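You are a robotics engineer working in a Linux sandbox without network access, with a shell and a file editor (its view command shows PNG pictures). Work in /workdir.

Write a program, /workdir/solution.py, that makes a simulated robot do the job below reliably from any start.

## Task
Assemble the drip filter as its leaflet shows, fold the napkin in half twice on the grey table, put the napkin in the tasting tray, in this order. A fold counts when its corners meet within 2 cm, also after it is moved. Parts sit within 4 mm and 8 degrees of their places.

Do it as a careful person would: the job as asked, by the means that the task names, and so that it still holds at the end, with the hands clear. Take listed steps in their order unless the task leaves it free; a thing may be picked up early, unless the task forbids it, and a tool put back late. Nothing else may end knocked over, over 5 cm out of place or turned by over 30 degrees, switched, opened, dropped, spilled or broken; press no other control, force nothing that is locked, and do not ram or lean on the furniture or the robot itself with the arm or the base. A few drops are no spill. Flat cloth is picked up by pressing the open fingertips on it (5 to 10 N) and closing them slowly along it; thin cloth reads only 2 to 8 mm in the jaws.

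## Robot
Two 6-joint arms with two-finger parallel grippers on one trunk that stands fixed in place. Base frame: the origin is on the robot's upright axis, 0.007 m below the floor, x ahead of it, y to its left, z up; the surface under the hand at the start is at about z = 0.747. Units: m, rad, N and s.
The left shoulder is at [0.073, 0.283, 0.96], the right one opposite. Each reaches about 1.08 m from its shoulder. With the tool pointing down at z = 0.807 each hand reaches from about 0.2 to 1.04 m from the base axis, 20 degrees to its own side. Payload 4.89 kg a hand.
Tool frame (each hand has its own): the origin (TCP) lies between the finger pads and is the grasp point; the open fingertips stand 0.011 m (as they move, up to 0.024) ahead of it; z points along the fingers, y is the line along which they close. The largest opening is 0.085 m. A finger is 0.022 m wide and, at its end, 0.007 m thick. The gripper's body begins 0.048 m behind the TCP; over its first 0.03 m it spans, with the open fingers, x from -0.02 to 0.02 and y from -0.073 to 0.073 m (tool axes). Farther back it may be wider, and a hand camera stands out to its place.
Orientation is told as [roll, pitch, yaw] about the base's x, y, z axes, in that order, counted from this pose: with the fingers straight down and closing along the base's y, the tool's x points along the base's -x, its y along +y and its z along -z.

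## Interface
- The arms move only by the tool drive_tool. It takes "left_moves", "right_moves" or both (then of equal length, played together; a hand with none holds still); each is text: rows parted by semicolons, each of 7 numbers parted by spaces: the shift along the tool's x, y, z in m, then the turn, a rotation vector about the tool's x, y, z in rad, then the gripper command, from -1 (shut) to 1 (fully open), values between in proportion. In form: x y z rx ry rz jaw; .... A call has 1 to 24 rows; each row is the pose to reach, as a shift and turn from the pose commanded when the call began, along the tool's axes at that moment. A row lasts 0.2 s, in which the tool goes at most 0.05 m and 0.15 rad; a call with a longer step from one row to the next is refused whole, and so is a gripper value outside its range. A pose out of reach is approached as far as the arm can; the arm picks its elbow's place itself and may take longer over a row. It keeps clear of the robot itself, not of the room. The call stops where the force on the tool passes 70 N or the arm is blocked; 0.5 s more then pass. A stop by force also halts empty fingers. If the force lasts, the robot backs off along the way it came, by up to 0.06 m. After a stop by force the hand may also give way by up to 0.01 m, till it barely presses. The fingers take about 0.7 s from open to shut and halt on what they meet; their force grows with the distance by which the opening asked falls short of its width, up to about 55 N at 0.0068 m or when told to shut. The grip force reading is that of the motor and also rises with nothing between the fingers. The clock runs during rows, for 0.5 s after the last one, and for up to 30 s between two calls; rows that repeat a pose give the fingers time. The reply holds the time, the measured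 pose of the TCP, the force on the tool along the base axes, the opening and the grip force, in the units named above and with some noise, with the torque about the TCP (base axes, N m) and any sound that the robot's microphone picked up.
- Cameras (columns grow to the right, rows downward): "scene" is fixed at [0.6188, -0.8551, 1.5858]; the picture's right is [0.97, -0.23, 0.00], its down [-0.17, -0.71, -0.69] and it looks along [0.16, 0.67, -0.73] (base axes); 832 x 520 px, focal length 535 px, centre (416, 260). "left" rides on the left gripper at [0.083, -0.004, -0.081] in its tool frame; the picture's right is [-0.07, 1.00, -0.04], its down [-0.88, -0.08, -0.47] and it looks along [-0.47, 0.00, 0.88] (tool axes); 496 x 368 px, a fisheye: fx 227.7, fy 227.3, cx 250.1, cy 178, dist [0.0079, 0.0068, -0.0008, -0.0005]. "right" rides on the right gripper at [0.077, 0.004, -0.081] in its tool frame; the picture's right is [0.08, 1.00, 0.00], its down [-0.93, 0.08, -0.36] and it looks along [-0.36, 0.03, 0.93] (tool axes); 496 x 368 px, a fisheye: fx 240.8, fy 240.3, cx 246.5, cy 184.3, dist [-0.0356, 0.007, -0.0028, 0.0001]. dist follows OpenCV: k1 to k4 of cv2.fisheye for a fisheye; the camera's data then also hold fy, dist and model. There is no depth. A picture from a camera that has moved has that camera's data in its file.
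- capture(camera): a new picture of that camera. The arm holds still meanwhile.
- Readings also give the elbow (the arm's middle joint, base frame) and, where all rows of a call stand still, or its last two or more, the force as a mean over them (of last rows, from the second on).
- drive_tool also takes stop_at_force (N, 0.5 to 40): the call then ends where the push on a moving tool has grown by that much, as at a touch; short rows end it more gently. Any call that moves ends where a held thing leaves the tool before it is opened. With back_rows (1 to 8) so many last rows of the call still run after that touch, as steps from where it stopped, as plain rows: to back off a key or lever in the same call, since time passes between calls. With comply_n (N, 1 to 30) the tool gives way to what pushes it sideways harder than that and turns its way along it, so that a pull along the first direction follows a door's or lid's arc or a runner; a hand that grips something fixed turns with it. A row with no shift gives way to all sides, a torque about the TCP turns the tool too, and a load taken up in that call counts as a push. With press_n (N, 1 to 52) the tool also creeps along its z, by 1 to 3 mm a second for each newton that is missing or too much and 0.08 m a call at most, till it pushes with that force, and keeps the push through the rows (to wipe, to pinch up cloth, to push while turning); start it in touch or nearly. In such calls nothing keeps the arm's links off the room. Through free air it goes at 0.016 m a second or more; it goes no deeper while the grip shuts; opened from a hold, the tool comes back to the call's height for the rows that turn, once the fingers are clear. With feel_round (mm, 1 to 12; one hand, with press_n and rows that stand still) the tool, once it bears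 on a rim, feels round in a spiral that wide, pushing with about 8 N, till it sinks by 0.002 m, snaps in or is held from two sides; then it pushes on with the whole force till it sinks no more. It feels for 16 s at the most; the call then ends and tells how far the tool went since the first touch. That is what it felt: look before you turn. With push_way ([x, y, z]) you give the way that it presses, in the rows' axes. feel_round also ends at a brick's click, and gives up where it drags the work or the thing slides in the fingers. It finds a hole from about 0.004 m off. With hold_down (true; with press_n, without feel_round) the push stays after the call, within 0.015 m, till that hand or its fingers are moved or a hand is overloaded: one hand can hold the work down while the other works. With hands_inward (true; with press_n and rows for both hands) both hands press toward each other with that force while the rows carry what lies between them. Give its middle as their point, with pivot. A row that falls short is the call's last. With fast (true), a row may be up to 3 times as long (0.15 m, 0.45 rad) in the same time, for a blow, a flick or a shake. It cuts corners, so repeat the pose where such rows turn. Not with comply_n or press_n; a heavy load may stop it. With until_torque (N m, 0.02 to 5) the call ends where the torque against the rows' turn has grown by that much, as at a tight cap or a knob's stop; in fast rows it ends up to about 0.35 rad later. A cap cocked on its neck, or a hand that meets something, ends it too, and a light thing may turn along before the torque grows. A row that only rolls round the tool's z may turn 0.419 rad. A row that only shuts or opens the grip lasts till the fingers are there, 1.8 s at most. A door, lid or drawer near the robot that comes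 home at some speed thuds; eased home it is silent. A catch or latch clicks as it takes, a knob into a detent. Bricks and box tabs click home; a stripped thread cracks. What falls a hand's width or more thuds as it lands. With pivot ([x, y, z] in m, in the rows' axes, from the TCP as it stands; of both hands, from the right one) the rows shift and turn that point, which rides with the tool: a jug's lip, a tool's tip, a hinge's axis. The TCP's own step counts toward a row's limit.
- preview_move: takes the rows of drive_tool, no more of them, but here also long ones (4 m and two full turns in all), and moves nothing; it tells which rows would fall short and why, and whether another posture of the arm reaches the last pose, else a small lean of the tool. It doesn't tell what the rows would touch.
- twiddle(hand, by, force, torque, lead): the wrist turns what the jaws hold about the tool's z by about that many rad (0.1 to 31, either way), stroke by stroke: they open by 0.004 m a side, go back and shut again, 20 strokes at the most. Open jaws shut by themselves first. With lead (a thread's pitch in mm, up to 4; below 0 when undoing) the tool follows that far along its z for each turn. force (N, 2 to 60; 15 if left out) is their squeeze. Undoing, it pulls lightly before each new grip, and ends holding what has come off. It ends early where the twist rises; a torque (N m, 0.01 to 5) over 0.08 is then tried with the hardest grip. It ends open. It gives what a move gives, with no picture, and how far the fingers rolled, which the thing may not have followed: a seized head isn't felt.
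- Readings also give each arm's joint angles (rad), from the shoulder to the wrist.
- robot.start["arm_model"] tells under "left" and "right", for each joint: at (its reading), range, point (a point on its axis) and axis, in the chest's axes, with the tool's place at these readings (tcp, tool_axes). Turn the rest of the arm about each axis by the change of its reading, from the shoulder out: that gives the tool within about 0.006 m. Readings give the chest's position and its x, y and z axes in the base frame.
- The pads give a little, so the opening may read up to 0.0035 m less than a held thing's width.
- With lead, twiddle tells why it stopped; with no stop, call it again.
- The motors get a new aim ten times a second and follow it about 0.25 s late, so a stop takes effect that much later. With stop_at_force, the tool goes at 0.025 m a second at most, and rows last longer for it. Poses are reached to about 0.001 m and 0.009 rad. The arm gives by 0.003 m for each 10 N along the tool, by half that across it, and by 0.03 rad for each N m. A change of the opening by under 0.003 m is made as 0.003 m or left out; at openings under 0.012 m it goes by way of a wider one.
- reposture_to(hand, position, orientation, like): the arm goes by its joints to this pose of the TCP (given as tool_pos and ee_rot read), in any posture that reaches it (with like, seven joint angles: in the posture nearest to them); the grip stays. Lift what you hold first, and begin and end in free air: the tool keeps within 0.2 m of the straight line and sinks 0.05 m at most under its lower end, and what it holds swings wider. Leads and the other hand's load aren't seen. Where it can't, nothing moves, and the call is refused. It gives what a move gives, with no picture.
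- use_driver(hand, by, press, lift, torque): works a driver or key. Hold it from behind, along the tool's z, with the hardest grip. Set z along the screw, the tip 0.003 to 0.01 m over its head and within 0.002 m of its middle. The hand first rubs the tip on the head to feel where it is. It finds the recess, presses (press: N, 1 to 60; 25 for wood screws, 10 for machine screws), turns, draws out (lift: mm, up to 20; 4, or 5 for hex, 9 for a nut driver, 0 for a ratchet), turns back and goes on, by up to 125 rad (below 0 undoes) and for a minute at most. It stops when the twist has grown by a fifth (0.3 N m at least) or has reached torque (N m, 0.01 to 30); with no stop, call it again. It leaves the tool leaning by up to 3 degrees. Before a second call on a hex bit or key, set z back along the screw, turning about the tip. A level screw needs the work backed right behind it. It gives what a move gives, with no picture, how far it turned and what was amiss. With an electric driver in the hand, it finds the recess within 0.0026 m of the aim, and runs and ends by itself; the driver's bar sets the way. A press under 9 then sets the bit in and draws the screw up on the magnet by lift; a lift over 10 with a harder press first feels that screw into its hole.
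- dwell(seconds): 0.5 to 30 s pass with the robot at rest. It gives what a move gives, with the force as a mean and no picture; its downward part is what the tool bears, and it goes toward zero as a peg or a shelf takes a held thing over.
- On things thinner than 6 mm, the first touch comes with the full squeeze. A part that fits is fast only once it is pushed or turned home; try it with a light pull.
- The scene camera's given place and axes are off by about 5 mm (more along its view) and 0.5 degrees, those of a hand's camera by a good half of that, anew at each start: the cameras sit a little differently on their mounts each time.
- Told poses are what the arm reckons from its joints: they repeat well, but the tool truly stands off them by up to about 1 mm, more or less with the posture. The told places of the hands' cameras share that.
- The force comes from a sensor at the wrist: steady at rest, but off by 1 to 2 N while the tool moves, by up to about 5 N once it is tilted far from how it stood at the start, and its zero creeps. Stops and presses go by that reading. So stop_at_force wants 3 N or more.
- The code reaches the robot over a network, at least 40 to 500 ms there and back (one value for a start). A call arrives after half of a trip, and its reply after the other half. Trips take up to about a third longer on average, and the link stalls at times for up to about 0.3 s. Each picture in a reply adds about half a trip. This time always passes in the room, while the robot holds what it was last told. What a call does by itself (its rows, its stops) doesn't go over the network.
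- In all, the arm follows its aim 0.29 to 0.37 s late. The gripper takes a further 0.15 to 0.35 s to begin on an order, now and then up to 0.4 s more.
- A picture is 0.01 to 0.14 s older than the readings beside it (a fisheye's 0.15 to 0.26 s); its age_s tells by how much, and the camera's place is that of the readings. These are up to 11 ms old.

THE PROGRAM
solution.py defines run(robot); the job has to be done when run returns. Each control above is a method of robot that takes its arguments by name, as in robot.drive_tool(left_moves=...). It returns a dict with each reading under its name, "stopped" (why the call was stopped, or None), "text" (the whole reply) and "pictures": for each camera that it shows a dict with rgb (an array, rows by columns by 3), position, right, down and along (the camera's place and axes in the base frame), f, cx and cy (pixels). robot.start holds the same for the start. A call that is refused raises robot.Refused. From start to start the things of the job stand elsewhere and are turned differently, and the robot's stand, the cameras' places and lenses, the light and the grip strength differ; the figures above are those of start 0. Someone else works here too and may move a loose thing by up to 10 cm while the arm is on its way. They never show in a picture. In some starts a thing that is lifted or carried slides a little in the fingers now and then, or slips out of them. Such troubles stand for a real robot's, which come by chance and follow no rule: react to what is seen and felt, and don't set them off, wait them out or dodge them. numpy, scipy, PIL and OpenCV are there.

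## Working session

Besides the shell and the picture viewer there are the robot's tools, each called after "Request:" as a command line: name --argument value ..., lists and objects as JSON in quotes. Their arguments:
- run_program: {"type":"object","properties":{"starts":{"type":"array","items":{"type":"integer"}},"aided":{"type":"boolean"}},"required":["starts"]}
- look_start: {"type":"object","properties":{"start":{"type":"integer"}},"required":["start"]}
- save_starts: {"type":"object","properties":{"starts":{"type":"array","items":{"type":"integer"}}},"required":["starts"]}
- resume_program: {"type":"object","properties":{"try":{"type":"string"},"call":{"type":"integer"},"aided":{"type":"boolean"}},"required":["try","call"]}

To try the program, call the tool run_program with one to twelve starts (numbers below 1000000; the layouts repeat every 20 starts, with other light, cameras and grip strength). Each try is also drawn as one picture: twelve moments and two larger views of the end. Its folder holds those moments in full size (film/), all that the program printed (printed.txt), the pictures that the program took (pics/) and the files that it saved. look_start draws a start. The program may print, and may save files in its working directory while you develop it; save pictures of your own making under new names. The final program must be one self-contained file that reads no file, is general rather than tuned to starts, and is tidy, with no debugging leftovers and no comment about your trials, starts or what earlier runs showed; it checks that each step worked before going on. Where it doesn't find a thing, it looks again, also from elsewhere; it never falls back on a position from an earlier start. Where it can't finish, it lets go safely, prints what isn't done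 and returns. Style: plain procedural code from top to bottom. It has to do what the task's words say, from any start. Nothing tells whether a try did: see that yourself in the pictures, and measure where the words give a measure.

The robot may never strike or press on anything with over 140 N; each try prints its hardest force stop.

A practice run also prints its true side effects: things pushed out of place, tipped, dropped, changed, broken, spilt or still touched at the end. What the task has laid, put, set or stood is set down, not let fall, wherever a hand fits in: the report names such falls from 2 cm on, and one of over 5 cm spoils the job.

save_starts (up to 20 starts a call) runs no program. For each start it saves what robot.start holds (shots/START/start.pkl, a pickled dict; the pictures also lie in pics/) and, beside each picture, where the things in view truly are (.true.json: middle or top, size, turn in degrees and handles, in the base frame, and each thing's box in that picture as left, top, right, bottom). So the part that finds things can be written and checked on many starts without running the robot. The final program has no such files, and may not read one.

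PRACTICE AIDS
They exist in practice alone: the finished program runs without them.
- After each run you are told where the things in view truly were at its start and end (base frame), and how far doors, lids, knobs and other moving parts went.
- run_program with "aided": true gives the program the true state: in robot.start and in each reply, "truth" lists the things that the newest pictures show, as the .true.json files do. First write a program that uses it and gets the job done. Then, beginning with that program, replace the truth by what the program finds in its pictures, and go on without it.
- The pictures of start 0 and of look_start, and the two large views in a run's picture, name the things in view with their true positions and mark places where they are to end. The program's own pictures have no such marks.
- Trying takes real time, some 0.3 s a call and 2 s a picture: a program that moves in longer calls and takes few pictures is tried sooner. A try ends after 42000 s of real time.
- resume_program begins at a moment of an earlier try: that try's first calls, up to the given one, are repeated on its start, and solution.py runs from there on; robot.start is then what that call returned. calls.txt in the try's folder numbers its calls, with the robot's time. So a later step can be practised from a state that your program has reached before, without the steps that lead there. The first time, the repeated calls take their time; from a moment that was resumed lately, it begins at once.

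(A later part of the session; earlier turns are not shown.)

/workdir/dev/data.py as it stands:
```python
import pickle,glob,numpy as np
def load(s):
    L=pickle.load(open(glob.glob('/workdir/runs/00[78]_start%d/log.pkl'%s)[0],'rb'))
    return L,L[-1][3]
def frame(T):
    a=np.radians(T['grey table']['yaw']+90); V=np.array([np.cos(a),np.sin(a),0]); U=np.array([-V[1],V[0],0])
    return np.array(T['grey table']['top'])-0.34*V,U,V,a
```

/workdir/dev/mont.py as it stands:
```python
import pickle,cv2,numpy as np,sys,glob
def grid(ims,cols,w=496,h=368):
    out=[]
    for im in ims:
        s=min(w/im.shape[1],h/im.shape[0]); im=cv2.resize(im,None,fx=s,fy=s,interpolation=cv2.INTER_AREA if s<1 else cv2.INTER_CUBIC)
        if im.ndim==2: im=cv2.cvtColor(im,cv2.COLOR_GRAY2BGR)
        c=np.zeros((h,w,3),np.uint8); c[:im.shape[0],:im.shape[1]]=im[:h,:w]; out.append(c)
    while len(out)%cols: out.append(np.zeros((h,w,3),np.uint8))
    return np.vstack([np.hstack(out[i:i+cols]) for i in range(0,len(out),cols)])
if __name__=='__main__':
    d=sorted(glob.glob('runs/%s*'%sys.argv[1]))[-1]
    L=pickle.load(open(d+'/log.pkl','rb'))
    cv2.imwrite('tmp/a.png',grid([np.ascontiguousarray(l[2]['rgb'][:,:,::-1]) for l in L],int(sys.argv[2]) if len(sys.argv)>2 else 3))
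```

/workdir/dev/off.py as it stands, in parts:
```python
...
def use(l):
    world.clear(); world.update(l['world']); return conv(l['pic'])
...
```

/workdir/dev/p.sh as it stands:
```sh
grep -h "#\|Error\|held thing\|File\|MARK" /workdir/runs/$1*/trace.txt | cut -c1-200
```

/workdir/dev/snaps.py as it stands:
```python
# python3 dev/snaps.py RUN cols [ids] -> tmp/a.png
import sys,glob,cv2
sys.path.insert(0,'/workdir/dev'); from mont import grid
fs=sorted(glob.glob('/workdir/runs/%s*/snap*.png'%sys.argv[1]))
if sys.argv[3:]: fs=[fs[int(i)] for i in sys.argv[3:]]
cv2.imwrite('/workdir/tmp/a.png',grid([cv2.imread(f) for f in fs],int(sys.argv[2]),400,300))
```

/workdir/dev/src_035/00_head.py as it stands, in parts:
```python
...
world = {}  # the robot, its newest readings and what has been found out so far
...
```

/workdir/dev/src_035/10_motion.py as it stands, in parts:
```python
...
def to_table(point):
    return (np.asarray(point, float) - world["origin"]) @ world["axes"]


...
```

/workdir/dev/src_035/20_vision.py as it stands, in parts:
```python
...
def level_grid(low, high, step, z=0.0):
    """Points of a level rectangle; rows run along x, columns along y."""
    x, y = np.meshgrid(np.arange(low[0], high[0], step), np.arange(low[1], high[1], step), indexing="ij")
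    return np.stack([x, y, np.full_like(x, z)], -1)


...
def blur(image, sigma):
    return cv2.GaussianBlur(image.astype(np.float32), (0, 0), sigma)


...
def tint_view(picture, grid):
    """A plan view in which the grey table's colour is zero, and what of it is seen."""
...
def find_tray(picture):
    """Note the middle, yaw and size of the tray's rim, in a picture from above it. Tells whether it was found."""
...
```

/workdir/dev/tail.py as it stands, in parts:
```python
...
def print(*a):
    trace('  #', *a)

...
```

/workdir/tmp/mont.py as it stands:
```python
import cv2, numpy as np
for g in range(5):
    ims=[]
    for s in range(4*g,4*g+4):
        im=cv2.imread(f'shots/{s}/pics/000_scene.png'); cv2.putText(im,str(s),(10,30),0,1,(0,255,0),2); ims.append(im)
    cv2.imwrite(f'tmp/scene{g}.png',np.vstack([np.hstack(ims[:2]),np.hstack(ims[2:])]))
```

```bash
cd /workdir; bash dev/p.sh 035; python3 dev/snaps.py 035 4
```

```text
MARK fold_over0 406 [[350, -443, 7], [22, -449, 1], [22, -448, 2], [347, -443, 11]]
  # edge [ 0.0197 -0.2843  0.0215 -0.4496]
  # shut 0.0020 417 [[307, -442, 7], [-20, -441, 17], [-22, -439, 19], [304, -441, 11]] 0.49 top 20
  # shut 0.0020 418 [[307, -442, 7], [-20, -441, 17], [-22, -439, 19], [304, -441, 11]] 0.49 top 20
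  # drape (np.float64(0.307), -0.41, np.float64(0.07944444444444448))
  # ends [(array([ 0.0271, -0.3376]), np.float64(0.93)), (array([ 0.0387, -0.5017]), np.float64(0.98))] 0.16454961906053206
  # down 427 [[41, -495, 4], [41, -499, 28], [40, -498, 29], [44, -502, 1]] 0.25 top 31
  # down 428 [[41, -495, 4], [41, -499, 28], [40, -498, 29], [44, -502, 1]] 0.25 top 31
MARK see_napkin0 432 [[40, -496, 1], [37, -502, 2], [36, -501, 3], [44, -503, 0]]
  # sides [0.1639 0.1543 0.1679 0.1561]
  # folded 438 [[40, -496, 1], [37, -502, 2], [36, -501, 3], [44, -503, 0]] 0.25 top 21
MARK put_in_tray0 438 [[40, -496, 1], [37, -502, 2], [36, -501, 3], [44, -503, 0]]
  # (array([ 0.2553, -0.8055]), np.float64(0.13021136662633015), 0.21629615128040314)
  # shut 0.0029 449 [[-25, -434, 6], [-28, -441, 15], [-29, -440, 20], [-23, -440, 1]] 0.25 top 25
  # end 457 [[182, -891, 7], [182, -898, 7], [181, -897, 8], [188, -899, 5]] 0.26 top 26
MARK end 457 [[182, -891, 7], [182, -898, 7], [181, -897, 8], [188, -899, 5]]
```

View /workdir/tmp/a.png

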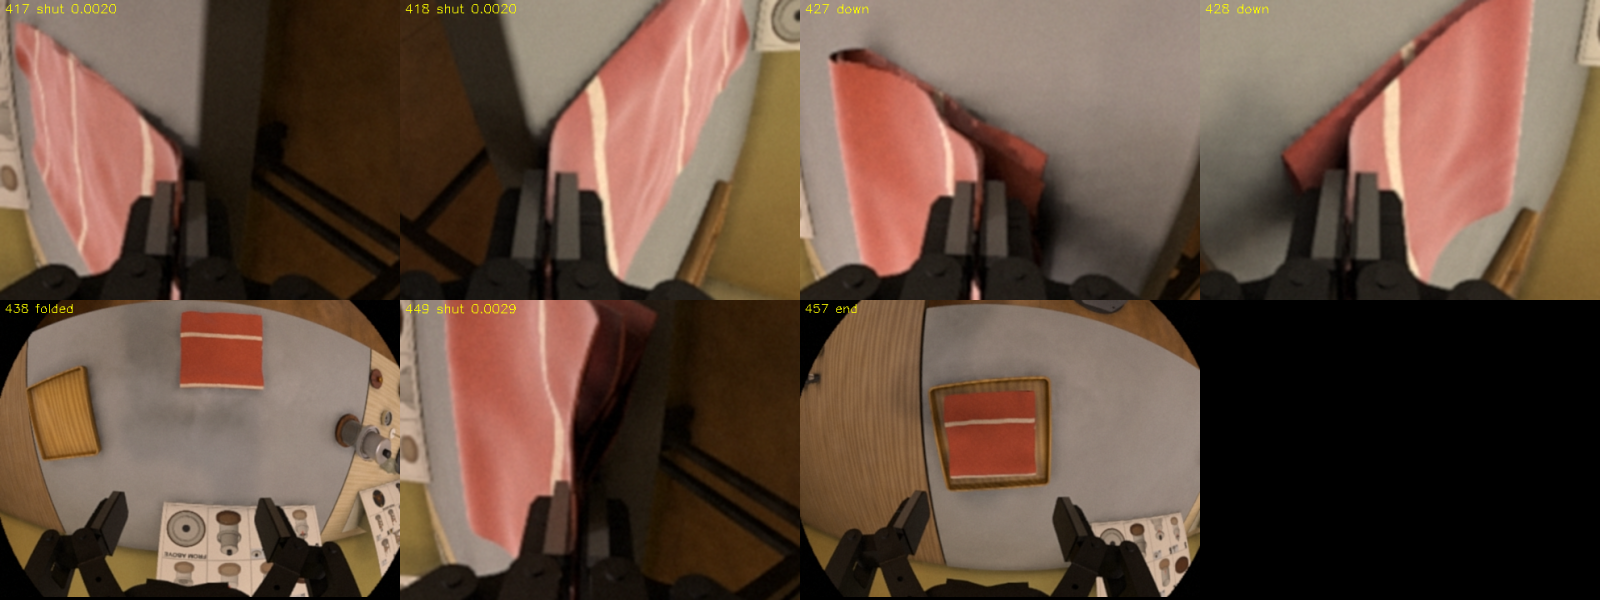

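```bash
cd /workdir; cp -r src dev/src_035; python3 - <<'E'
exec(open('/workdir/dev/off.py').read())
seenk=set()
for d in sorted(glob.glob('/workdir/runs/0[01][0-9]_start*')):
    k=d.split('start')[-1]
    try: L=pickle.load(open(d+'/log.pkl','rb'))
    except: continue
    if k in seenk or not L or not isinstance(L[0],dict): continue
    for l in L:
        if 'look_for_tray' in l['where']:
            seenk.add(k)
            p=use(l); find_tray(p); m,yaw,size=world['tray']
            g=level_grid(m-0.09,m+0.09,0.002,0.005); v,s=tint_view(p,g); v=blur(v,0.8)
            r=(v@(1,-1,0))[s]; h=(v@(1,-2,1))[s]
            c=to_table(l['truth']['napkin']['centre'])[:2]
            g=level_grid(c-0.04,c+0.04,0.002,0.02); v,s=tint_view(p,g)
            t=l['truth']['tasting tray']; tc=to_table(t.get('centre',t.get('top')))
            print(k,'wood red',np.percentile(r,(50,99)).round(2),'hue',np.percentile(h,(50,99)).round(2),'cloth red',np.percentile((v@(1,-1,0))[s],(25,50)).round(2),'hue',np.percentile((v@(1,-2,1))[s],(25,50)).round(2),'err',((m-tc[:2])*1000).round(),round(size,3),t['size'][:2])
            break
E
```

```text
20 wood red [0.18 0.23] hue [-0.13 -0.09] cloth red [0.27 0.49] hue [0.02 0.09] err [1. 0.] 0.24 [0.239, 0.239]
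21 wood red [0.21 0.27] hue [-0.26 -0.19] cloth red [0.38 0.61] hue [0.27 0.41] err [-0. -0.] 0.212 [0.213, 0.213]
30 wood red [0.16 0.21] hue [-0.1  -0.07] cloth red [0.4  0.58] hue [0.05 0.1 ] err [-2. -3.] 0.24 [0.239, 0.239]
38 wood red [0.23 0.29] hue [-0.02  0.03] cloth red [0.46 0.68] hue [0.21 0.29] err [ 0. -3.] 0.23 [0.229, 0.229]
24 wood red [0.18 0.21] hue [-0.01  0.02] cloth red [0.26 0.47] hue [0.09 0.18] err [-3. -1.] 0.217 [0.22, 0.22]
29 wood red [0.27 0.33] hue [-0.05 -0.  ] cloth red [0.28 0.51] hue [-0.08 -0.03] err [-1. -2.] 0.243 [0.241, 0.241]
31 wood red [0.21 0.26] hue [-0.03  0.01] cloth red [0.35 0.6 ] hue [0.22 0.37] err [-3. -2.] 0.227 [0.223, 0.223]
35 wood red [0.22 0.27] hue [-0.3  -0.21] cloth red [0.42 0.59] hue [0.32 0.37] err [-0. -3.] 0.218 [0.216, 0.216]
```

```bash
cd /workdir && ls && wc -l src/*.py && cat build.sh && cat src/00_head.py src/10_motion.py
```

```text
__pycache__
build.sh
dev
pics
runs
shots
solution.py
src
start0
tmp
   56 src/00_head.py
  200 src/10_motion.py
  326 src/20_vision.py
  319 src/30_assembly.py
   92 src/40_napkin.py
  210 src/45_open.py
  129 src/47_fold.py
   12 src/50_main.py
 1344 total
#!/bin/bash
# ./build.sh [dev [experiment.py]]
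cd /workdir
cat src/*.py > solution.py
[ -n "$1" ] && cat dev/tail.py >> solution.py
[ -n "$2" ] && cat $2 >> solution.py
python3 -m py_compile solution.py
"""Build the drip filter, fold the napkin twice, lay it in the tray.

Once the grey table is found, all places are in its frame: the origin is its front left corner,
x goes into its depth, y to the left (so the top lies at negative y) and z up from the top.
"""
from itertools import permutations, product

import cv2
import numpy as np
from scipy.ndimage import gaussian_filter1d, maximum_filter1d
from scipy.optimize import least_squares
from scipy.spatial.transform import Rotation

HANDS = ("left", "right")
SIDE = dict(left=1, right=-1)
UP = np.array([0.0, 0.0, 1.0])
FINGERS_DOWN = np.diag([-1.0, 1.0, -1.0])
WIDE_OPEN = 0.085

world = {}  # the robot, its newest readings and what has been found out so far


def need(condition, complaint):
    """Give up the job with this complaint unless the condition holds."""
    if not condition:
        raise RuntimeError(complaint)


def length(v):
    return np.linalg.norm(v, axis=-1)


def unit(v):
    return np.asarray(v, float) / np.maximum(length(v), 1e-9)[..., None]


def at(xy, z):
    return np.array([xy[0], xy[1], z], float)


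def heading(angle):
    return np.stack([np.cos(angle), np.sin(angle)], -1)


def bearing(v):
    return np.arctan2(v[1], v[0])


def wrap(angle):
    return (angle + np.pi) % (2 * np.pi) - np.pi


def first(items):
    return items[0]


# ---------------------------------------------------------------- the arms

def to_table(point):
    return (np.asarray(point, float) - world["origin"]) @ world["axes"]


def tool_pose(hand):
    reply = world["reply"]
    turn = Rotation.from_euler("xyz", reply[hand + "_ee_rot"]).as_matrix() @ FINGERS_DOWN
    return to_table(reply[hand + "_tool_pos"]), world["axes"].T @ turn


def finger_gap(hand):
    return world["reply"][hand + "_finger_gap"]


def attitude(yaw, lean=0.0):
    """Tool axes with level jaws; the fingers lean toward the yaw, the camera rides behind them."""
    return Rotation.from_euler("yz", [-lean, yaw]).as_matrix() @ FINGERS_DOWN


def tips_ahead(gap):
    """How far the fingertips stand ahead of the TCP at this opening."""
    return np.sqrt(0.057 ** 2 - (gap / 2 - 0.005) ** 2) - 0.0325


def shoulder(hand):
    return to_table(world["shoulders"][hand])


def arm_shape(hand, place, axes):
    """The arm's wrist, knuckle, forearm end and elbow, its spare reach and its last joint's angle."""
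    side, root = SIDE[hand], shoulder(hand)
    wrist = place - 0.242 * axes[:, 2]
    swing = bearing(wrist - root) + side * np.arcsin(min(1.0, 0.134 / length((wrist - root)[:2])))
    across = at(heading(swing + np.pi / 2), 0)
    link = unit(np.cross(across, axes[:, 2])) * -1
    knuckle = wrist - 0.1 * link
    forearm = knuckle + side * 0.134 * across
    span = length(forearm - root)
    line = (forearm - root) / span
    along = min(0.425, (0.425 ** 2 - 0.392 ** 2 + span ** 2) / (2 * span))
    elbow = root + along * line + np.sqrt(0.425 ** 2 - along ** 2) * np.cross(line, across)
    spin = np.arctan2(np.cross(link, axes[:, 0]) @ axes[:, 2], -link @ axes[:, 0])
    return (wrist, knuckle, forearm, elbow), 0.817 - span, spin


def reaches(hand, place, axes):
    _, spare, spin = arm_shape(hand, place, axes)
    return spare > 0.012 and abs(spin) < 2.95


def arm_balls(hand, place, axes, gap):
    """Rows of centre and radius of balls that cover the hand, its camera and the forearm."""
    local = [(0, 0, -0.09, 0.042), (0, 0, -0.14, 0.045), (0, 0, -0.19, 0.045),
             (0.088, 0, -0.095, 0.034), (-0.055, 0, -0.13, 0.035)]
    for side in (1, -1):
        local += [(0, side * (gap / 2 + 0.002), tips_ahead(gap) - 0.011, 0.011),
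                  (0, side * (gap / 2 + 0.011), -0.02, 0.016), (0, side * (gap / 4 + 0.033), -0.055, 0.022)]
    local = np.array(local)
    (wrist, knuckle, forearm, elbow), _, _ = arm_shape(hand, place, axes)
    arm = [(*wrist, 0.06), (*knuckle, 0.055), (*(knuckle + forearm) / 2, 0.045), (*forearm, 0.055)]
    arm += [(*(forearm + t * (elbow - forearm)), 0.05) for t in (0.2, 0.4, 0.6, 0.8)]
    return np.vstack([np.c_[place + local[:, :3] @ axes.T, local[:, 3]], arm])


def room_beside(balls, xy, radius, top):
    """The least distance from these balls to an upright cylinder on the table."""
    return np.min(np.hypot(np.maximum(length(balls[:, :2] - xy) - radius, 0), np.maximum(balls[:, 2] - top, 0))
                  - balls[:, 3])


def room_left(balls, ignore=()):
    """The least distance from these balls to the things on the table, the leaflet and the next table's things."""
    x, y, z, radii = balls.T
    foot, inward = world["leaflet"]
    gaps = [np.hypot(np.maximum(0.02 - y, 0), np.maximum(z - 0.07, 0)),
            np.hypot(np.maximum(0.22 - y, 0), np.maximum(z - 0.16, 0)) + np.maximum(0.15 - x, 0),
            np.max([0.35 * z - 0.94 * (balls[:, :2] - foot) @ inward, z - 0.3, -0.63 - y], 0),
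            np.where(radii > 0.03, z, 1.0)]
    return min([np.min(gaps - radii)] + [room_beside(balls, *thing) for name, thing in world["things"].items()
                                         if name not in ignore])


def send_rows(rows, **options):
    """Drive the hands through rows of (place, axes, gap)."""
    moves = {}
    for hand, poses in rows.items():
        origin, frame = tool_pose(hand)
        moves[hand + "_moves"] = "; ".join(
            " ".join("%.5f" % v for v in (*((place - origin) @ frame),
                                          *Rotation.from_matrix(frame.T @ axes).as_rotvec(),
                                          np.clip(2 * gap / WIDE_OPEN - 1, -1, 1)))
            for place, axes, gap in poses)
        world["jaws"][hand] = poses[-1][2]
    world["reply"] = world["robot"].drive_tool(**moves, **options)
    return world["reply"]["stopped"]


def between(hand, start, end, share):
    """The pose this share of the way; the last joint turns the way round that its range allows."""
    place = start[0] + share * (end[0] - start[0])
    z = unit(start[1][:, 2] + share * (end[1][:, 2] - start[1][:, 2]))
    x = unit(start[1][:, 0] - z * (z @ start[1][:, 0]))
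    axes = np.stack([x, np.cross(z, x), z], 1)
    spin = (1 - share) * arm_shape(hand, *start[:2])[2] + share * arm_shape(hand, *end[:2])[2]
    axes = axes @ Rotation.from_euler("z", arm_shape(hand, place, axes)[2] - spin).as_matrix()
    return place, axes, start[2] + share * (end[2] - start[2])


def travel(ways, step=0.045, **options):
    """Move the hands together through their lists of (place, axes, gap); None keeps a value."""
    now = {hand: (*tool_pose(hand), world["jaws"][hand]) for hand in ways}
    rows = {hand: [] for hand in ways}
    for stage in zip(*ways.values()):
        goal = {hand: [old if new is None else new for old, new in zip(now[hand], pose)]
                for hand, pose in zip(ways, stage)}
        count = 1
        for hand in ways:
            turn = np.hypot(length(goal[hand][1][:, 2] - now[hand][1][:, 2]) * 1.2,
                            arm_shape(hand, *goal[hand][:2])[2] - arm_shape(hand, *now[hand][:2])[2])
            shift = length(goal[hand][0] - now[hand][0])
            count = max(count, int(np.ceil(max(shift / step, (turn + 2.5 * shift) / 0.135))))
        for hand in ways:
            rows[hand] += [between(hand, now[hand], goal[hand], (i + 1) / count) for i in range(count)]
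        now = goal
    total = len(rows[hand])
    for chunk in np.array_split(np.arange(total), -(-total // 22)):
        stopped = send_rows({hand: [rows[hand][i] for i in chunk] for hand in ways}, **options)
        if stopped:
            return stopped
    return None


def move(hand, place=None, axes=None, gap=None, **options):
    return travel({hand: [(place, axes, gap)]}, **options)


def feel_down(hand, place):
    """Sink till something is touched at or up to 5 mm under this place. Tells how far above it that was."""
    for _ in range(3):
        before = tool_pose(hand)[0][2]
        move(hand, place - 0.005 * UP, stop_at_force=3.5, step=0.003)
        height = tool_pose(hand)[0][2]
        if height < place[2] + 0.0015 or height > before - 0.0006:
            break
    return height - place[2]


def work_fingers(hand, gap):
    """Open or close to this gap while the fingertips stay where they are."""
    place, axes = tool_pose(hand)
    now = finger_gap(hand)
    gaps = np.linspace(now, gap, max(2, int(abs(gap - now) / 0.004) + 1))[1:]
    send_rows({hand: [(place + axes[:, 2] * (tips_ahead(now) - tips_ahead(g)), axes, g) for g in gaps]})


def pull_into_reach(hand, place, axes):
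    """The place, drawn toward the shoulder as far as the arm needs."""
    place = np.array(place, float)
    while arm_shape(hand, place, axes)[1] < 0.015:
        place[:2] += 0.005 * unit((shoulder(hand) - place)[:2])
    return place


def fly(hand, place, axes, gap=None, load=np.zeros((0, 4))):
    """Go to a pose over everything in between. A load (balls in the tool frame) is carried slowly and low."""
    start, end = (*tool_pose(hand), world["jaws"][hand]), (place, axes, world["jaws"][hand] if gap is None else gap)
    count = 2 + int(length((place - start[0])[:2]) / 0.02 + length(axes[:, 0] - start[1][:, 0]) / 0.2)
    poses = [between(hand, start, end, share) for share in np.linspace(0, 1, count)]
    lowest = max(min(start[0][2], place[2]), 0 if len(load) or count < 4 else 0.125)
    heights = []
    for xy, frame, jaws in poses:
        options = []
        for height in np.arange(lowest, max(lowest + 0.01, 0.3), 0.012):
            point = pull_into_reach(hand, at(xy, height), frame)
            room = room_left(np.vstack([arm_balls(hand, point, frame, jaws), np.c_[point + load[:, :3] @ frame.T, load[:, 3]]]))
            options.append((room - 0.1 * height, height))
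            if room > (0.006 if len(load) else 0.015):
                break
        heights.append(max(options)[1])
    heights = maximum_filter1d([start[0][2], *heights, place[2]], 3)[1:-1]
    heights = np.minimum(np.maximum.accumulate(heights), np.maximum.accumulate(heights[::-1])[::-1])
    way = [(pull_into_reach(hand, at(xy, height), frame), frame, jaws) for (xy, frame, jaws), height in zip(poses, heights)]
    bends = [pose for pose, bend in zip(way, np.r_[1, np.diff(heights, 2), 1]) if bend]
    stopped = travel({hand: bends + [end]}, step=0.028 if len(load) else 0.045)
    need(len(load) or length(tool_pose(hand)[0] - place) < 0.02, "the %s arm was held up: %s" % (hand, stopped))


def park(hand):
    """Draw the hand back beside the table's front, out of the other one's way."""
    place = to_table(world["shoulders"][hand] * (1, 1.15, 1) + (0.4, 0, 0.1))
    if length(tool_pose(hand)[0] - place) > 0.02:
        fly(hand, place, world["axes"].T @ attitude(0), WIDE_OPEN)


def other(hand):
    return HANDS[hand == "left"]
```

```bash
cd /workdir && cat src/20_vision.py
```

```text
# ---------------------------------------------------------------- pictures

def look(hand):
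    """A picture from this hand's camera, with the hand's pose, all in the base frame."""
    picture = dict(world["robot"].capture(camera=hand)["pictures"][hand])
    place, axes = tool_pose(hand)
    picture.update(hand=hand, tcp=world["origin"] + world["axes"] @ place, tool=world["axes"] @ axes,
                   gap=finger_gap(hand), log=np.log(picture["rgb"].astype(np.float32) + 8))
    return picture


def camera_pose(picture):
    """The camera's place and axes, with the error of its mount taken out."""
    mount = world["mounts"][picture["hand"]]
    axes = world["axes"].T @ np.stack([picture["right"], picture["down"], picture["along"]], 1)
    return to_table(picture["position"]) + axes @ mount[:3], axes @ Rotation.from_rotvec(mount[3:]).as_matrix()


def project(picture, points):
    place, axes = camera_pose(picture)
    local = (points - place) @ axes
    off_axis = np.maximum(length(local[..., :2]), 1e-9)
    angle = np.arctan2(off_axis, local[..., 2])
    bent = angle * np.polyval([*picture["dist"][::-1], 1.0], angle ** 2)
    return local[..., :2] * (bent / off_axis)[..., None] * (picture["f"], picture["fy"]) + (picture["cx"], picture["cy"])


def in_view(picture, points):
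    """Which points lie inside the picture and aren't hidden by the camera's own gripper."""
    rows, columns = picture["rgb"].shape[:2]
    off = project(picture, points) - (columns / 2, rows / 2)
    seen = (abs(off[..., 0]) < columns / 2 - 3) & (abs(off[..., 1]) < rows / 2 - 3) & (length(off) < 0.49 * columns)
    tcp, tool = to_table(picture["tcp"]), world["axes"].T @ picture["tool"]
    eye, local = (camera_pose(picture)[0] - tcp) @ tool, (points - tcp) @ tool
    for face in (0.014, 0.0, -0.014):
        share = (eye[0] - face) / np.maximum(eye[0] - local[..., 0], 1e-6)
        y, z = (eye[k] + share * (local[..., k] - eye[k]) for k in (1, 2))
        behind = tips_ahead(picture["gap"]) + 0.003 - z
        outward = abs(y) - picture["gap"] / 2
        seen &= ~((share < 1) & (behind > 0) & (outward < np.minimum(0.012 + 0.6 * behind, 0.05))
                  & ((outward > -0.004) | (behind > 0.05)))
    return seen


def sample(image, pixels):
    flat = pixels.reshape(-1, pixels.shape[-2], 2).astype(np.float32)
    values = cv2.remap(image, flat[..., 0], flat[..., 1], cv2.INTER_LINEAR, borderMode=cv2.BORDER_REPLICATE)
    return values.reshape(pixels.shape[:-1] + image.shape[2:])


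def level_grid(low, high, step, z=0.0):
    """Points of a level rectangle; rows run along x, columns along y."""
    x, y = np.meshgrid(np.arange(low[0], high[0], step), np.arange(low[1], high[1], step), indexing="ij")
    return np.stack([x, y, np.full_like(x, z)], -1)


def plan_view(picture, grid):
    """The logarithm of the colour at the points of a level grid, and which of them are seen."""
    rows, columns = grid.shape[:2]
    step = grid[1, 0, 0] - grid[0, 0, 0]
    sparse = level_grid(grid[0, 0] - 2.5 * step, grid[-1, -1] + 8 * step, 4 * step, grid[0, 0, 2])
    layers = np.dstack([project(picture, sparse), in_view(picture, sparse)]).astype(np.float32)
    layers = cv2.resize(layers, None, fx=4, fy=4)[4:4 + rows, 4:4 + columns]
    return sample(picture["log"], layers[..., :2]), layers[..., 2] > 0.8


def blur(image, sigma):
    return cv2.GaussianBlur(image.astype(np.float32), (0, 0), sigma)


def best_line(evidence, grid, angles, low, high):
    """Direction of the normal and distance from the origin of the line that gathers the most evidence."""
    xy, weights = grid[evidence != 0][:, :2], evidence[evidence != 0]
    bins = int((high - low) / 0.001)
    votes = np.array([np.histogram(xy @ heading(a), bins, (low, high), weights=weights)[0] for a in angles])
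    votes = cv2.GaussianBlur(votes, (0, 1), 2.5)
    i, j = np.unravel_index(votes.argmax(), votes.shape)
    return angles[i], low + (j + 0.5) * (high - low) / bins, votes[i, j] * (grid[1, 0, 0] - grid[0, 0, 0]) ** 2 / 0.001


# ---------------------------------------------------------------- the grey table and the leaflet

def fit_table(pictures):
    """Put the frame on the corner between the front edge and the dark seam to the next table."""
    world["origin"], world["axes"] = at((0, 0), world["origin"][2]), np.eye(3)
    grid = level_grid((0.35, -0.55), (1.1, 0.75), 0.002)
    views = [plan_view(picture, grid) for picture in pictures]
    rise = sum(seen * np.clip(np.gradient(blur(view[..., 2], 1.0), axis=0), -0.12, 0.12) / 0.12 for view, seen in views)
    yaw, front, edge = best_line(rise * (grid[..., 1] < 0.1), grid, np.arange(-0.5, 0.5, 0.003), 0.35, 0.85)
    depth = grid[..., :2] @ heading(yaw) - front
    dark = sum(seen * np.clip(cv2.morphologyEx(blur(view[..., 1], 0.7), cv2.MORPH_BLACKHAT, np.ones((1, 11))) - 0.08, 0, 0.25)
               for view, seen in views) / 0.25
    _, side, seam = best_line(dark * (depth > 0.01) * (depth < 0.38), grid,
                              yaw + np.pi / 2 + np.arange(-0.002, 0.0021, 0.002), -0.1, 0.65)
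    world["axes"] = Rotation.from_euler("z", yaw).as_matrix()
    world["origin"] = world["origin"] + world["axes"] @ (front, side - 0.003, 0)
    return min(edge, seam) > 0.0004


def find_leaflet(pictures):
    """The leaflet's foot: the first long step up in brightness behind the working area."""
    grid = level_grid((0.3, -0.6), (0.6, -0.02), 0.002)
    rise = np.zeros(grid.shape[:2])
    for picture in pictures:
        view, seen = plan_view(picture, grid)
        red = cv2.morphologyEx(blur(view[..., 0], 0.7), cv2.MORPH_CLOSE, np.ones((7, 1)))
        rise += seen * np.clip(np.gradient(red, axis=0), -0.05, 0.05)
    angle, distance, _ = best_line(rise, grid - (0, -0.3, 0), np.arange(-0.3, 0.3, 0.005), 0.33, 0.57)
    world["leaflet"] = (heading(angle) * distance + (0, -0.3), heading(angle))


# ---------------------------------------------------------------- the napkin and the tray by their colours

TRAY_RIM, TRAY_FLOOR = 0.028, 0.005


def tint_view(picture, grid):
    """A plan view in which the grey table's colour is zero, and what of it is seen."""
    view, seen = plan_view(picture, level_grid((0.01, -0.94), (0.5, -0.01), 0.006))
    warmth = view[seen] @ (1, 0, -1)
    grey = np.median(view[seen][warmth < np.percentile(warmth, 25) + 0.06], 0)
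    view, seen = plan_view(picture, grid)
    return view - grey, seen


def largest_patch(mask):
    """The largest connected patch of a mask, with its holes filled."""
    outlines = cv2.findContours(np.uint8(mask), cv2.RETR_EXTERNAL, cv2.CHAIN_APPROX_NONE)[0]
    patch = np.zeros(mask.shape, np.uint8)
    if outlines:
        cv2.drawContours(patch, [max(outlines, key=cv2.contourArea)], 0, 1, -1)
    return patch > 0


def morph(mask, operation, size):
    return cv2.morphologyEx(np.uint8(mask), operation, cv2.getStructuringElement(cv2.MORPH_ELLIPSE, (size, size))) > 0


def note_patch(name, points, top):
    """Enter a flat thing among the obstacles as a set of small cylinders."""
    cells = np.unique(np.round(points[:, :2] / 0.02), axis=0) * 0.02
    world["things"][name] = (cells[:, None], 0.008, top)


def find_heap(pictures):
    """Note where the crumpled napkin lies."""
    grid = level_grid((0.0, -0.75), (0.5, -0.2), 0.002, 0.01)
    views = [tint_view(picture, grid) for picture in pictures]
    votes = sum(seen * np.sign(view @ (1, -1, 0) - 0.38) for view, seen in views)
    heap = largest_patch(morph(morph(votes > 0, cv2.MORPH_CLOSE, 9), cv2.MORPH_OPEN, 9))
    need(heap.sum() > 1500, "the napkin isn't to be seen")
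    note_patch("napkin", grid[heap], 0.04)


def find_tray(picture):
    """Note the middle, yaw and size of the tray's rim, in a picture from above it. Tells whether it was found."""
    grid = level_grid((-0.02, -0.95), (0.5, -0.55), 0.001, TRAY_RIM)
    view, seen = tint_view(picture, grid)
    view = blur(view, 1.0)
    eye = camera_pose(picture)[0]
    beyond = eye + (grid - eye) * eye[2] / (eye[2] - TRAY_RIM)
    cloth = morph(morph(view @ (1, -1, 0) > 0.42, cv2.MORPH_OPEN, 15), cv2.MORPH_DILATE, 15)
    wood = seen & (view @ (1, 0, -1) > 0.16) & ~cloth & (beyond[..., 0] > 0.004) & (beyond[..., 1] > -0.943)
    points = grid[largest_patch(morph(wood, cv2.MORPH_OPEN, 21))]
    if len(points) < 20000:
        return False
    middle, size, angle = cv2.minAreaRect(np.float32(points[:, :2]))
    world["tray"] = (np.array(middle), wrap(4 * np.radians(angle)) / 4, min(size))
    note_patch("tray", points, TRAY_RIM)
    return max(size) < 1.15 * min(size)


# ---------------------------------------------------------------- finding the filter's parts

# In the leaflet's order, at the kit's nominal size: outer radius, height, height of the foot in the
# finished stack, and the circular edges (radius, height) by which each part is known.
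PARTS = {
    "coaster": dict(radius=0.043, height=0.013, foot=0.0, edges=[(0.043, 0.0122), (0.0337, 0.0112)]),
    "glass": dict(radius=0.032, height=0.078, foot=0.006,
                  edges=[(0.032, 0.078), (0.0285, 0.078), (0.032, 0.001), (0.032, 0.0135)]),
    "plate": dict(radius=0.040, height=0.017, foot=0.0785, edges=[(0.040, 0.0163), (0.037, 0.0163), (0.0295, 0.0105)]),
    "cup": dict(radius=0.0275, height=0.050, foot=0.0862, edges=[(0.0277, 0.050), (0.0243, 0.050)]),
    "press": dict(radius=0.023, height=0.040, foot=0.088, edges=[(0.0232, 0.003), (0.0062, 0.039)]),
    "lid": dict(radius=0.029, height=0.028, foot=0.130, edges=[(0.0275, 0.0103), (0.029, 0.008), (0.0086, 0.026)]),
}
ROUND = np.c_[heading(np.linspace(0, 2 * np.pi, 72, endpoint=False)), np.zeros(72)]


def edge_field(picture, grid):
    """Edge directions as doubled angles, with a strength that levels off just above the picture's grain."""
    view, seen = plan_view(picture, grid)
    dx, dy = np.gradient(blur(view, 0.8), axis=(0, 1))
    power = (dx ** 2 + dy ** 2).sum(-1)
    weight = seen / (power + (3 * np.median(power[seen]) if seen.any() else 0) + 1e-6)
    return np.float32((dx ** 2 - dy ** 2).sum(-1) * weight), np.float32((2 * dx * dy).sum(-1) * weight), np.float32(seen)


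def part_score(picture, name, grid, scale):
    """Maps of how well the part's edges show (0 to 1) if it stood at each grid point, and how much of it is in view."""
    step = grid[1, 0, 0] - grid[0, 0, 0]
    matches, shares = [], []
    for radius, height in np.array(PARTS[name]["edges"]) * scale:
        cosine, sine, seen = edge_field(picture, grid + UP * height)
        span = int(radius / step) + 3
        x, y = np.mgrid[-span:span + 1, -span:span + 1]
        ring = np.exp(-(np.hypot(x, y) - radius / step) ** 2 / 0.5)
        ring, twice = ring / ring.sum(), 2 * np.arctan2(y, x)
        shares.append(cv2.filter2D(seen, -1, ring))
        match = cv2.filter2D(cosine, -1, ring * np.cos(twice)) + cv2.filter2D(sine, -1, ring * np.sin(twice))
        matches.append(np.maximum(match, 0) / np.maximum(shares[-1], 0.45))
    return np.exp(np.mean(np.log(np.array(matches) + 0.1), 0)) - 0.1, np.mean(shares, 0)


def tint_share(pictures, grid, mix, least, most):
    """In what share of the views a mix of the colour channels lies this far above the table's."""
    total, weight = 0.0, 0.2
    for picture in pictures:
        view, seen = plan_view(picture, grid + 0.012 * UP)
        if seen.any():
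            tint = blur(view @ mix, 2.5)
            tint -= np.median(tint[seen])
            total, weight = total + (seen & (tint > least) & (tint < most)), weight + seen
    return blur(total / weight, 0.015 / (grid[1, 0, 0] - grid[0, 0, 0]))


def joint_score(pictures, name, grid, scale):
    """The part's score over several views, which may disagree by a few millimetres."""
    total, weight = 0.0, 0.3
    for picture in pictures:
        score, share = part_score(picture, name, grid, scale)
        total, weight = total + cv2.dilate(score, np.ones((3, 3))) * share ** 2, weight + share ** 2
    score = blur(total / weight, 0.8)
    if name == "glass":
        return score * tint_share(pictures, grid, (-1.3, 2, -0.7), 0.035, 0.3)
    red = tint_share(pictures, grid, (1, -1, 0), 0.12, np.inf)
    return score * ((red > 0.4) == (name == "coaster"))


def edge_strength(pictures, name, feet, scale=None, axes=np.eye(3)):
    """For each trial place of the part's foot, the contrast across its edges."""
    edges = np.array(PARTS[name]["edges"]) * (scale or world["scale"])
    outline = (edges[:, 0, None, None] * ROUND + edges[:, 1, None, None] * UP) @ axes.T
    total = np.zeros(len(feet))
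    for picture in pictures:
        pixels = project(picture, feet[:, None, None] + outline)
        normal = unit(np.roll(pixels, 1, 2) - np.roll(pixels, -1, 2))[..., ::-1] * (0.6, -0.6)
        contrast = length(sample(picture["log"], pixels + normal) - sample(picture["log"], pixels - normal))
        total += (np.sqrt(contrast) * in_view(picture, feet.mean(0) + outline) * edges[:, :1]).sum((1, 2))
    return total


def refine(pictures, name, foot, span=0.003):
    """The best place of the part's foot near this one, at the same height."""
    for step in (span / 5, span / 20):
        feet = foot + level_grid((-5, -5), (5.5, 5.5), 1).reshape(-1, 3) * step
        foot = feet[edge_strength(pictures, name, feet).argmax()]
    return foot


def spot(picture, name, near, within):
    """Where the part stands, if within this distance of a place, and how well it shows there."""
    reach = within + 1.3 * PARTS[name]["radius"]
    grid = level_grid(near[:2] - reach, near[:2] + reach, 0.0008, near[2])
    score = part_score(picture, name, grid, world["scale"])[0] * (length(grid - near) <= within)
    return refine([picture], name, grid.reshape(-1, 3)[score.argmax()], 0.002), score.max()


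def search_area():
    """A grid over the table's left part, and where on it a part can stand."""
    grid = level_grid((-0.03, -0.62), (0.54, 0.05), 0.0012)
    foot, inward = world["leaflet"]
    return grid, (grid[..., 0] > 0.005) & (grid[..., 1] < 0) & ((grid[..., :2] - foot) @ inward < -0.015)


def kit_scale(pictures):
    """The size of this kit, from the coaster: the round, red-brown thing."""
    grid, free = search_area()
    score = sum(joint_score(pictures, "coaster", grid[::2, ::2], scale) for scale in (0.95, 1.05))
    near = grid[::2, ::2].reshape(-1, 3)[(score * free[::2, ::2]).argmax()]
    grid = level_grid(near[:2] - 0.06, near[:2] + 0.06, 0.001)
    return max(np.arange(0.86, 1.16, 0.01),
               key=lambda scale: sum(part_score(picture, "coaster", grid, scale)[0].max() for picture in pictures))


def find_parts(pictures, names):
    """Give each of these parts its own place on the table, the clearest first; also tell how well each shows."""
    grid, free = search_area()
    if "coaster" not in names:
        free &= length(grid - world["feet"]["coaster"]) > 0.055
    maps = {name: joint_score(pictures, name, grid, world["scale"]) * free for name in names}
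    feet, scores = {}, {}
    while maps:
        name = max(maps, key=lambda n: maps[n].max())
        score = maps.pop(name)
        feet[name], scores[name] = grid.reshape(-1, 3)[score.argmax()], score.max()
        for other in maps:
            maps[other] *= length(grid - feet[name]) > 0.9 * (PARTS[name]["radius"] + PARTS[other]["radius"])
    return feet, scores


def calibrate(pictures, feet):
    """Fit the cameras' mounts and the kit's scale so that all views agree on where the parts stand."""
    names = list(feet)
    for span in (0.007, 0.002):
        sights = []
        for picture in pictures:
            for i, name in enumerate(names):
                rim = UP * PARTS[name]["edges"][0][1] * world["scale"]
                ray = feet[name] + rim - camera_pose(picture)[0]
                if unit(ray)[2] < -0.55 and in_view(picture, feet[name] + rim + PARTS[name]["radius"] * ROUND).mean() > 0.8:
                    sights.append((picture, i, rim, project(picture, refine([picture], name, feet[name], span) + rim)))

        def misfit(values):
            world["mounts"] = dict(zip(HANDS, values[:12].reshape(2, 6)))
            errors = [project(picture, at(values[12 + 2 * i:], 0) + rim) - pixel for picture, i, rim, pixel in sights]
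            return np.concatenate(errors + [values[:12] / np.tile([0.008] * 3 + [0.016] * 3, 2)])

        guess = np.concatenate([world["mounts"][hand] for hand in HANDS] + [feet[name][:2] for name in names])
        values = least_squares(misfit, guess, loss="soft_l1", f_scale=0.4, x_scale=0.001).x
        misfit(values)
        feet = {name: at(values[12 + 2 * i:], 0) for i, name in enumerate(names)}
        world["scale"] = max(world["scale"] + np.arange(-0.03, 0.03, 0.003),
                             key=lambda s: sum(edge_strength(pictures, n, feet[n][None], s)[0] for n in names))
    return feet
```

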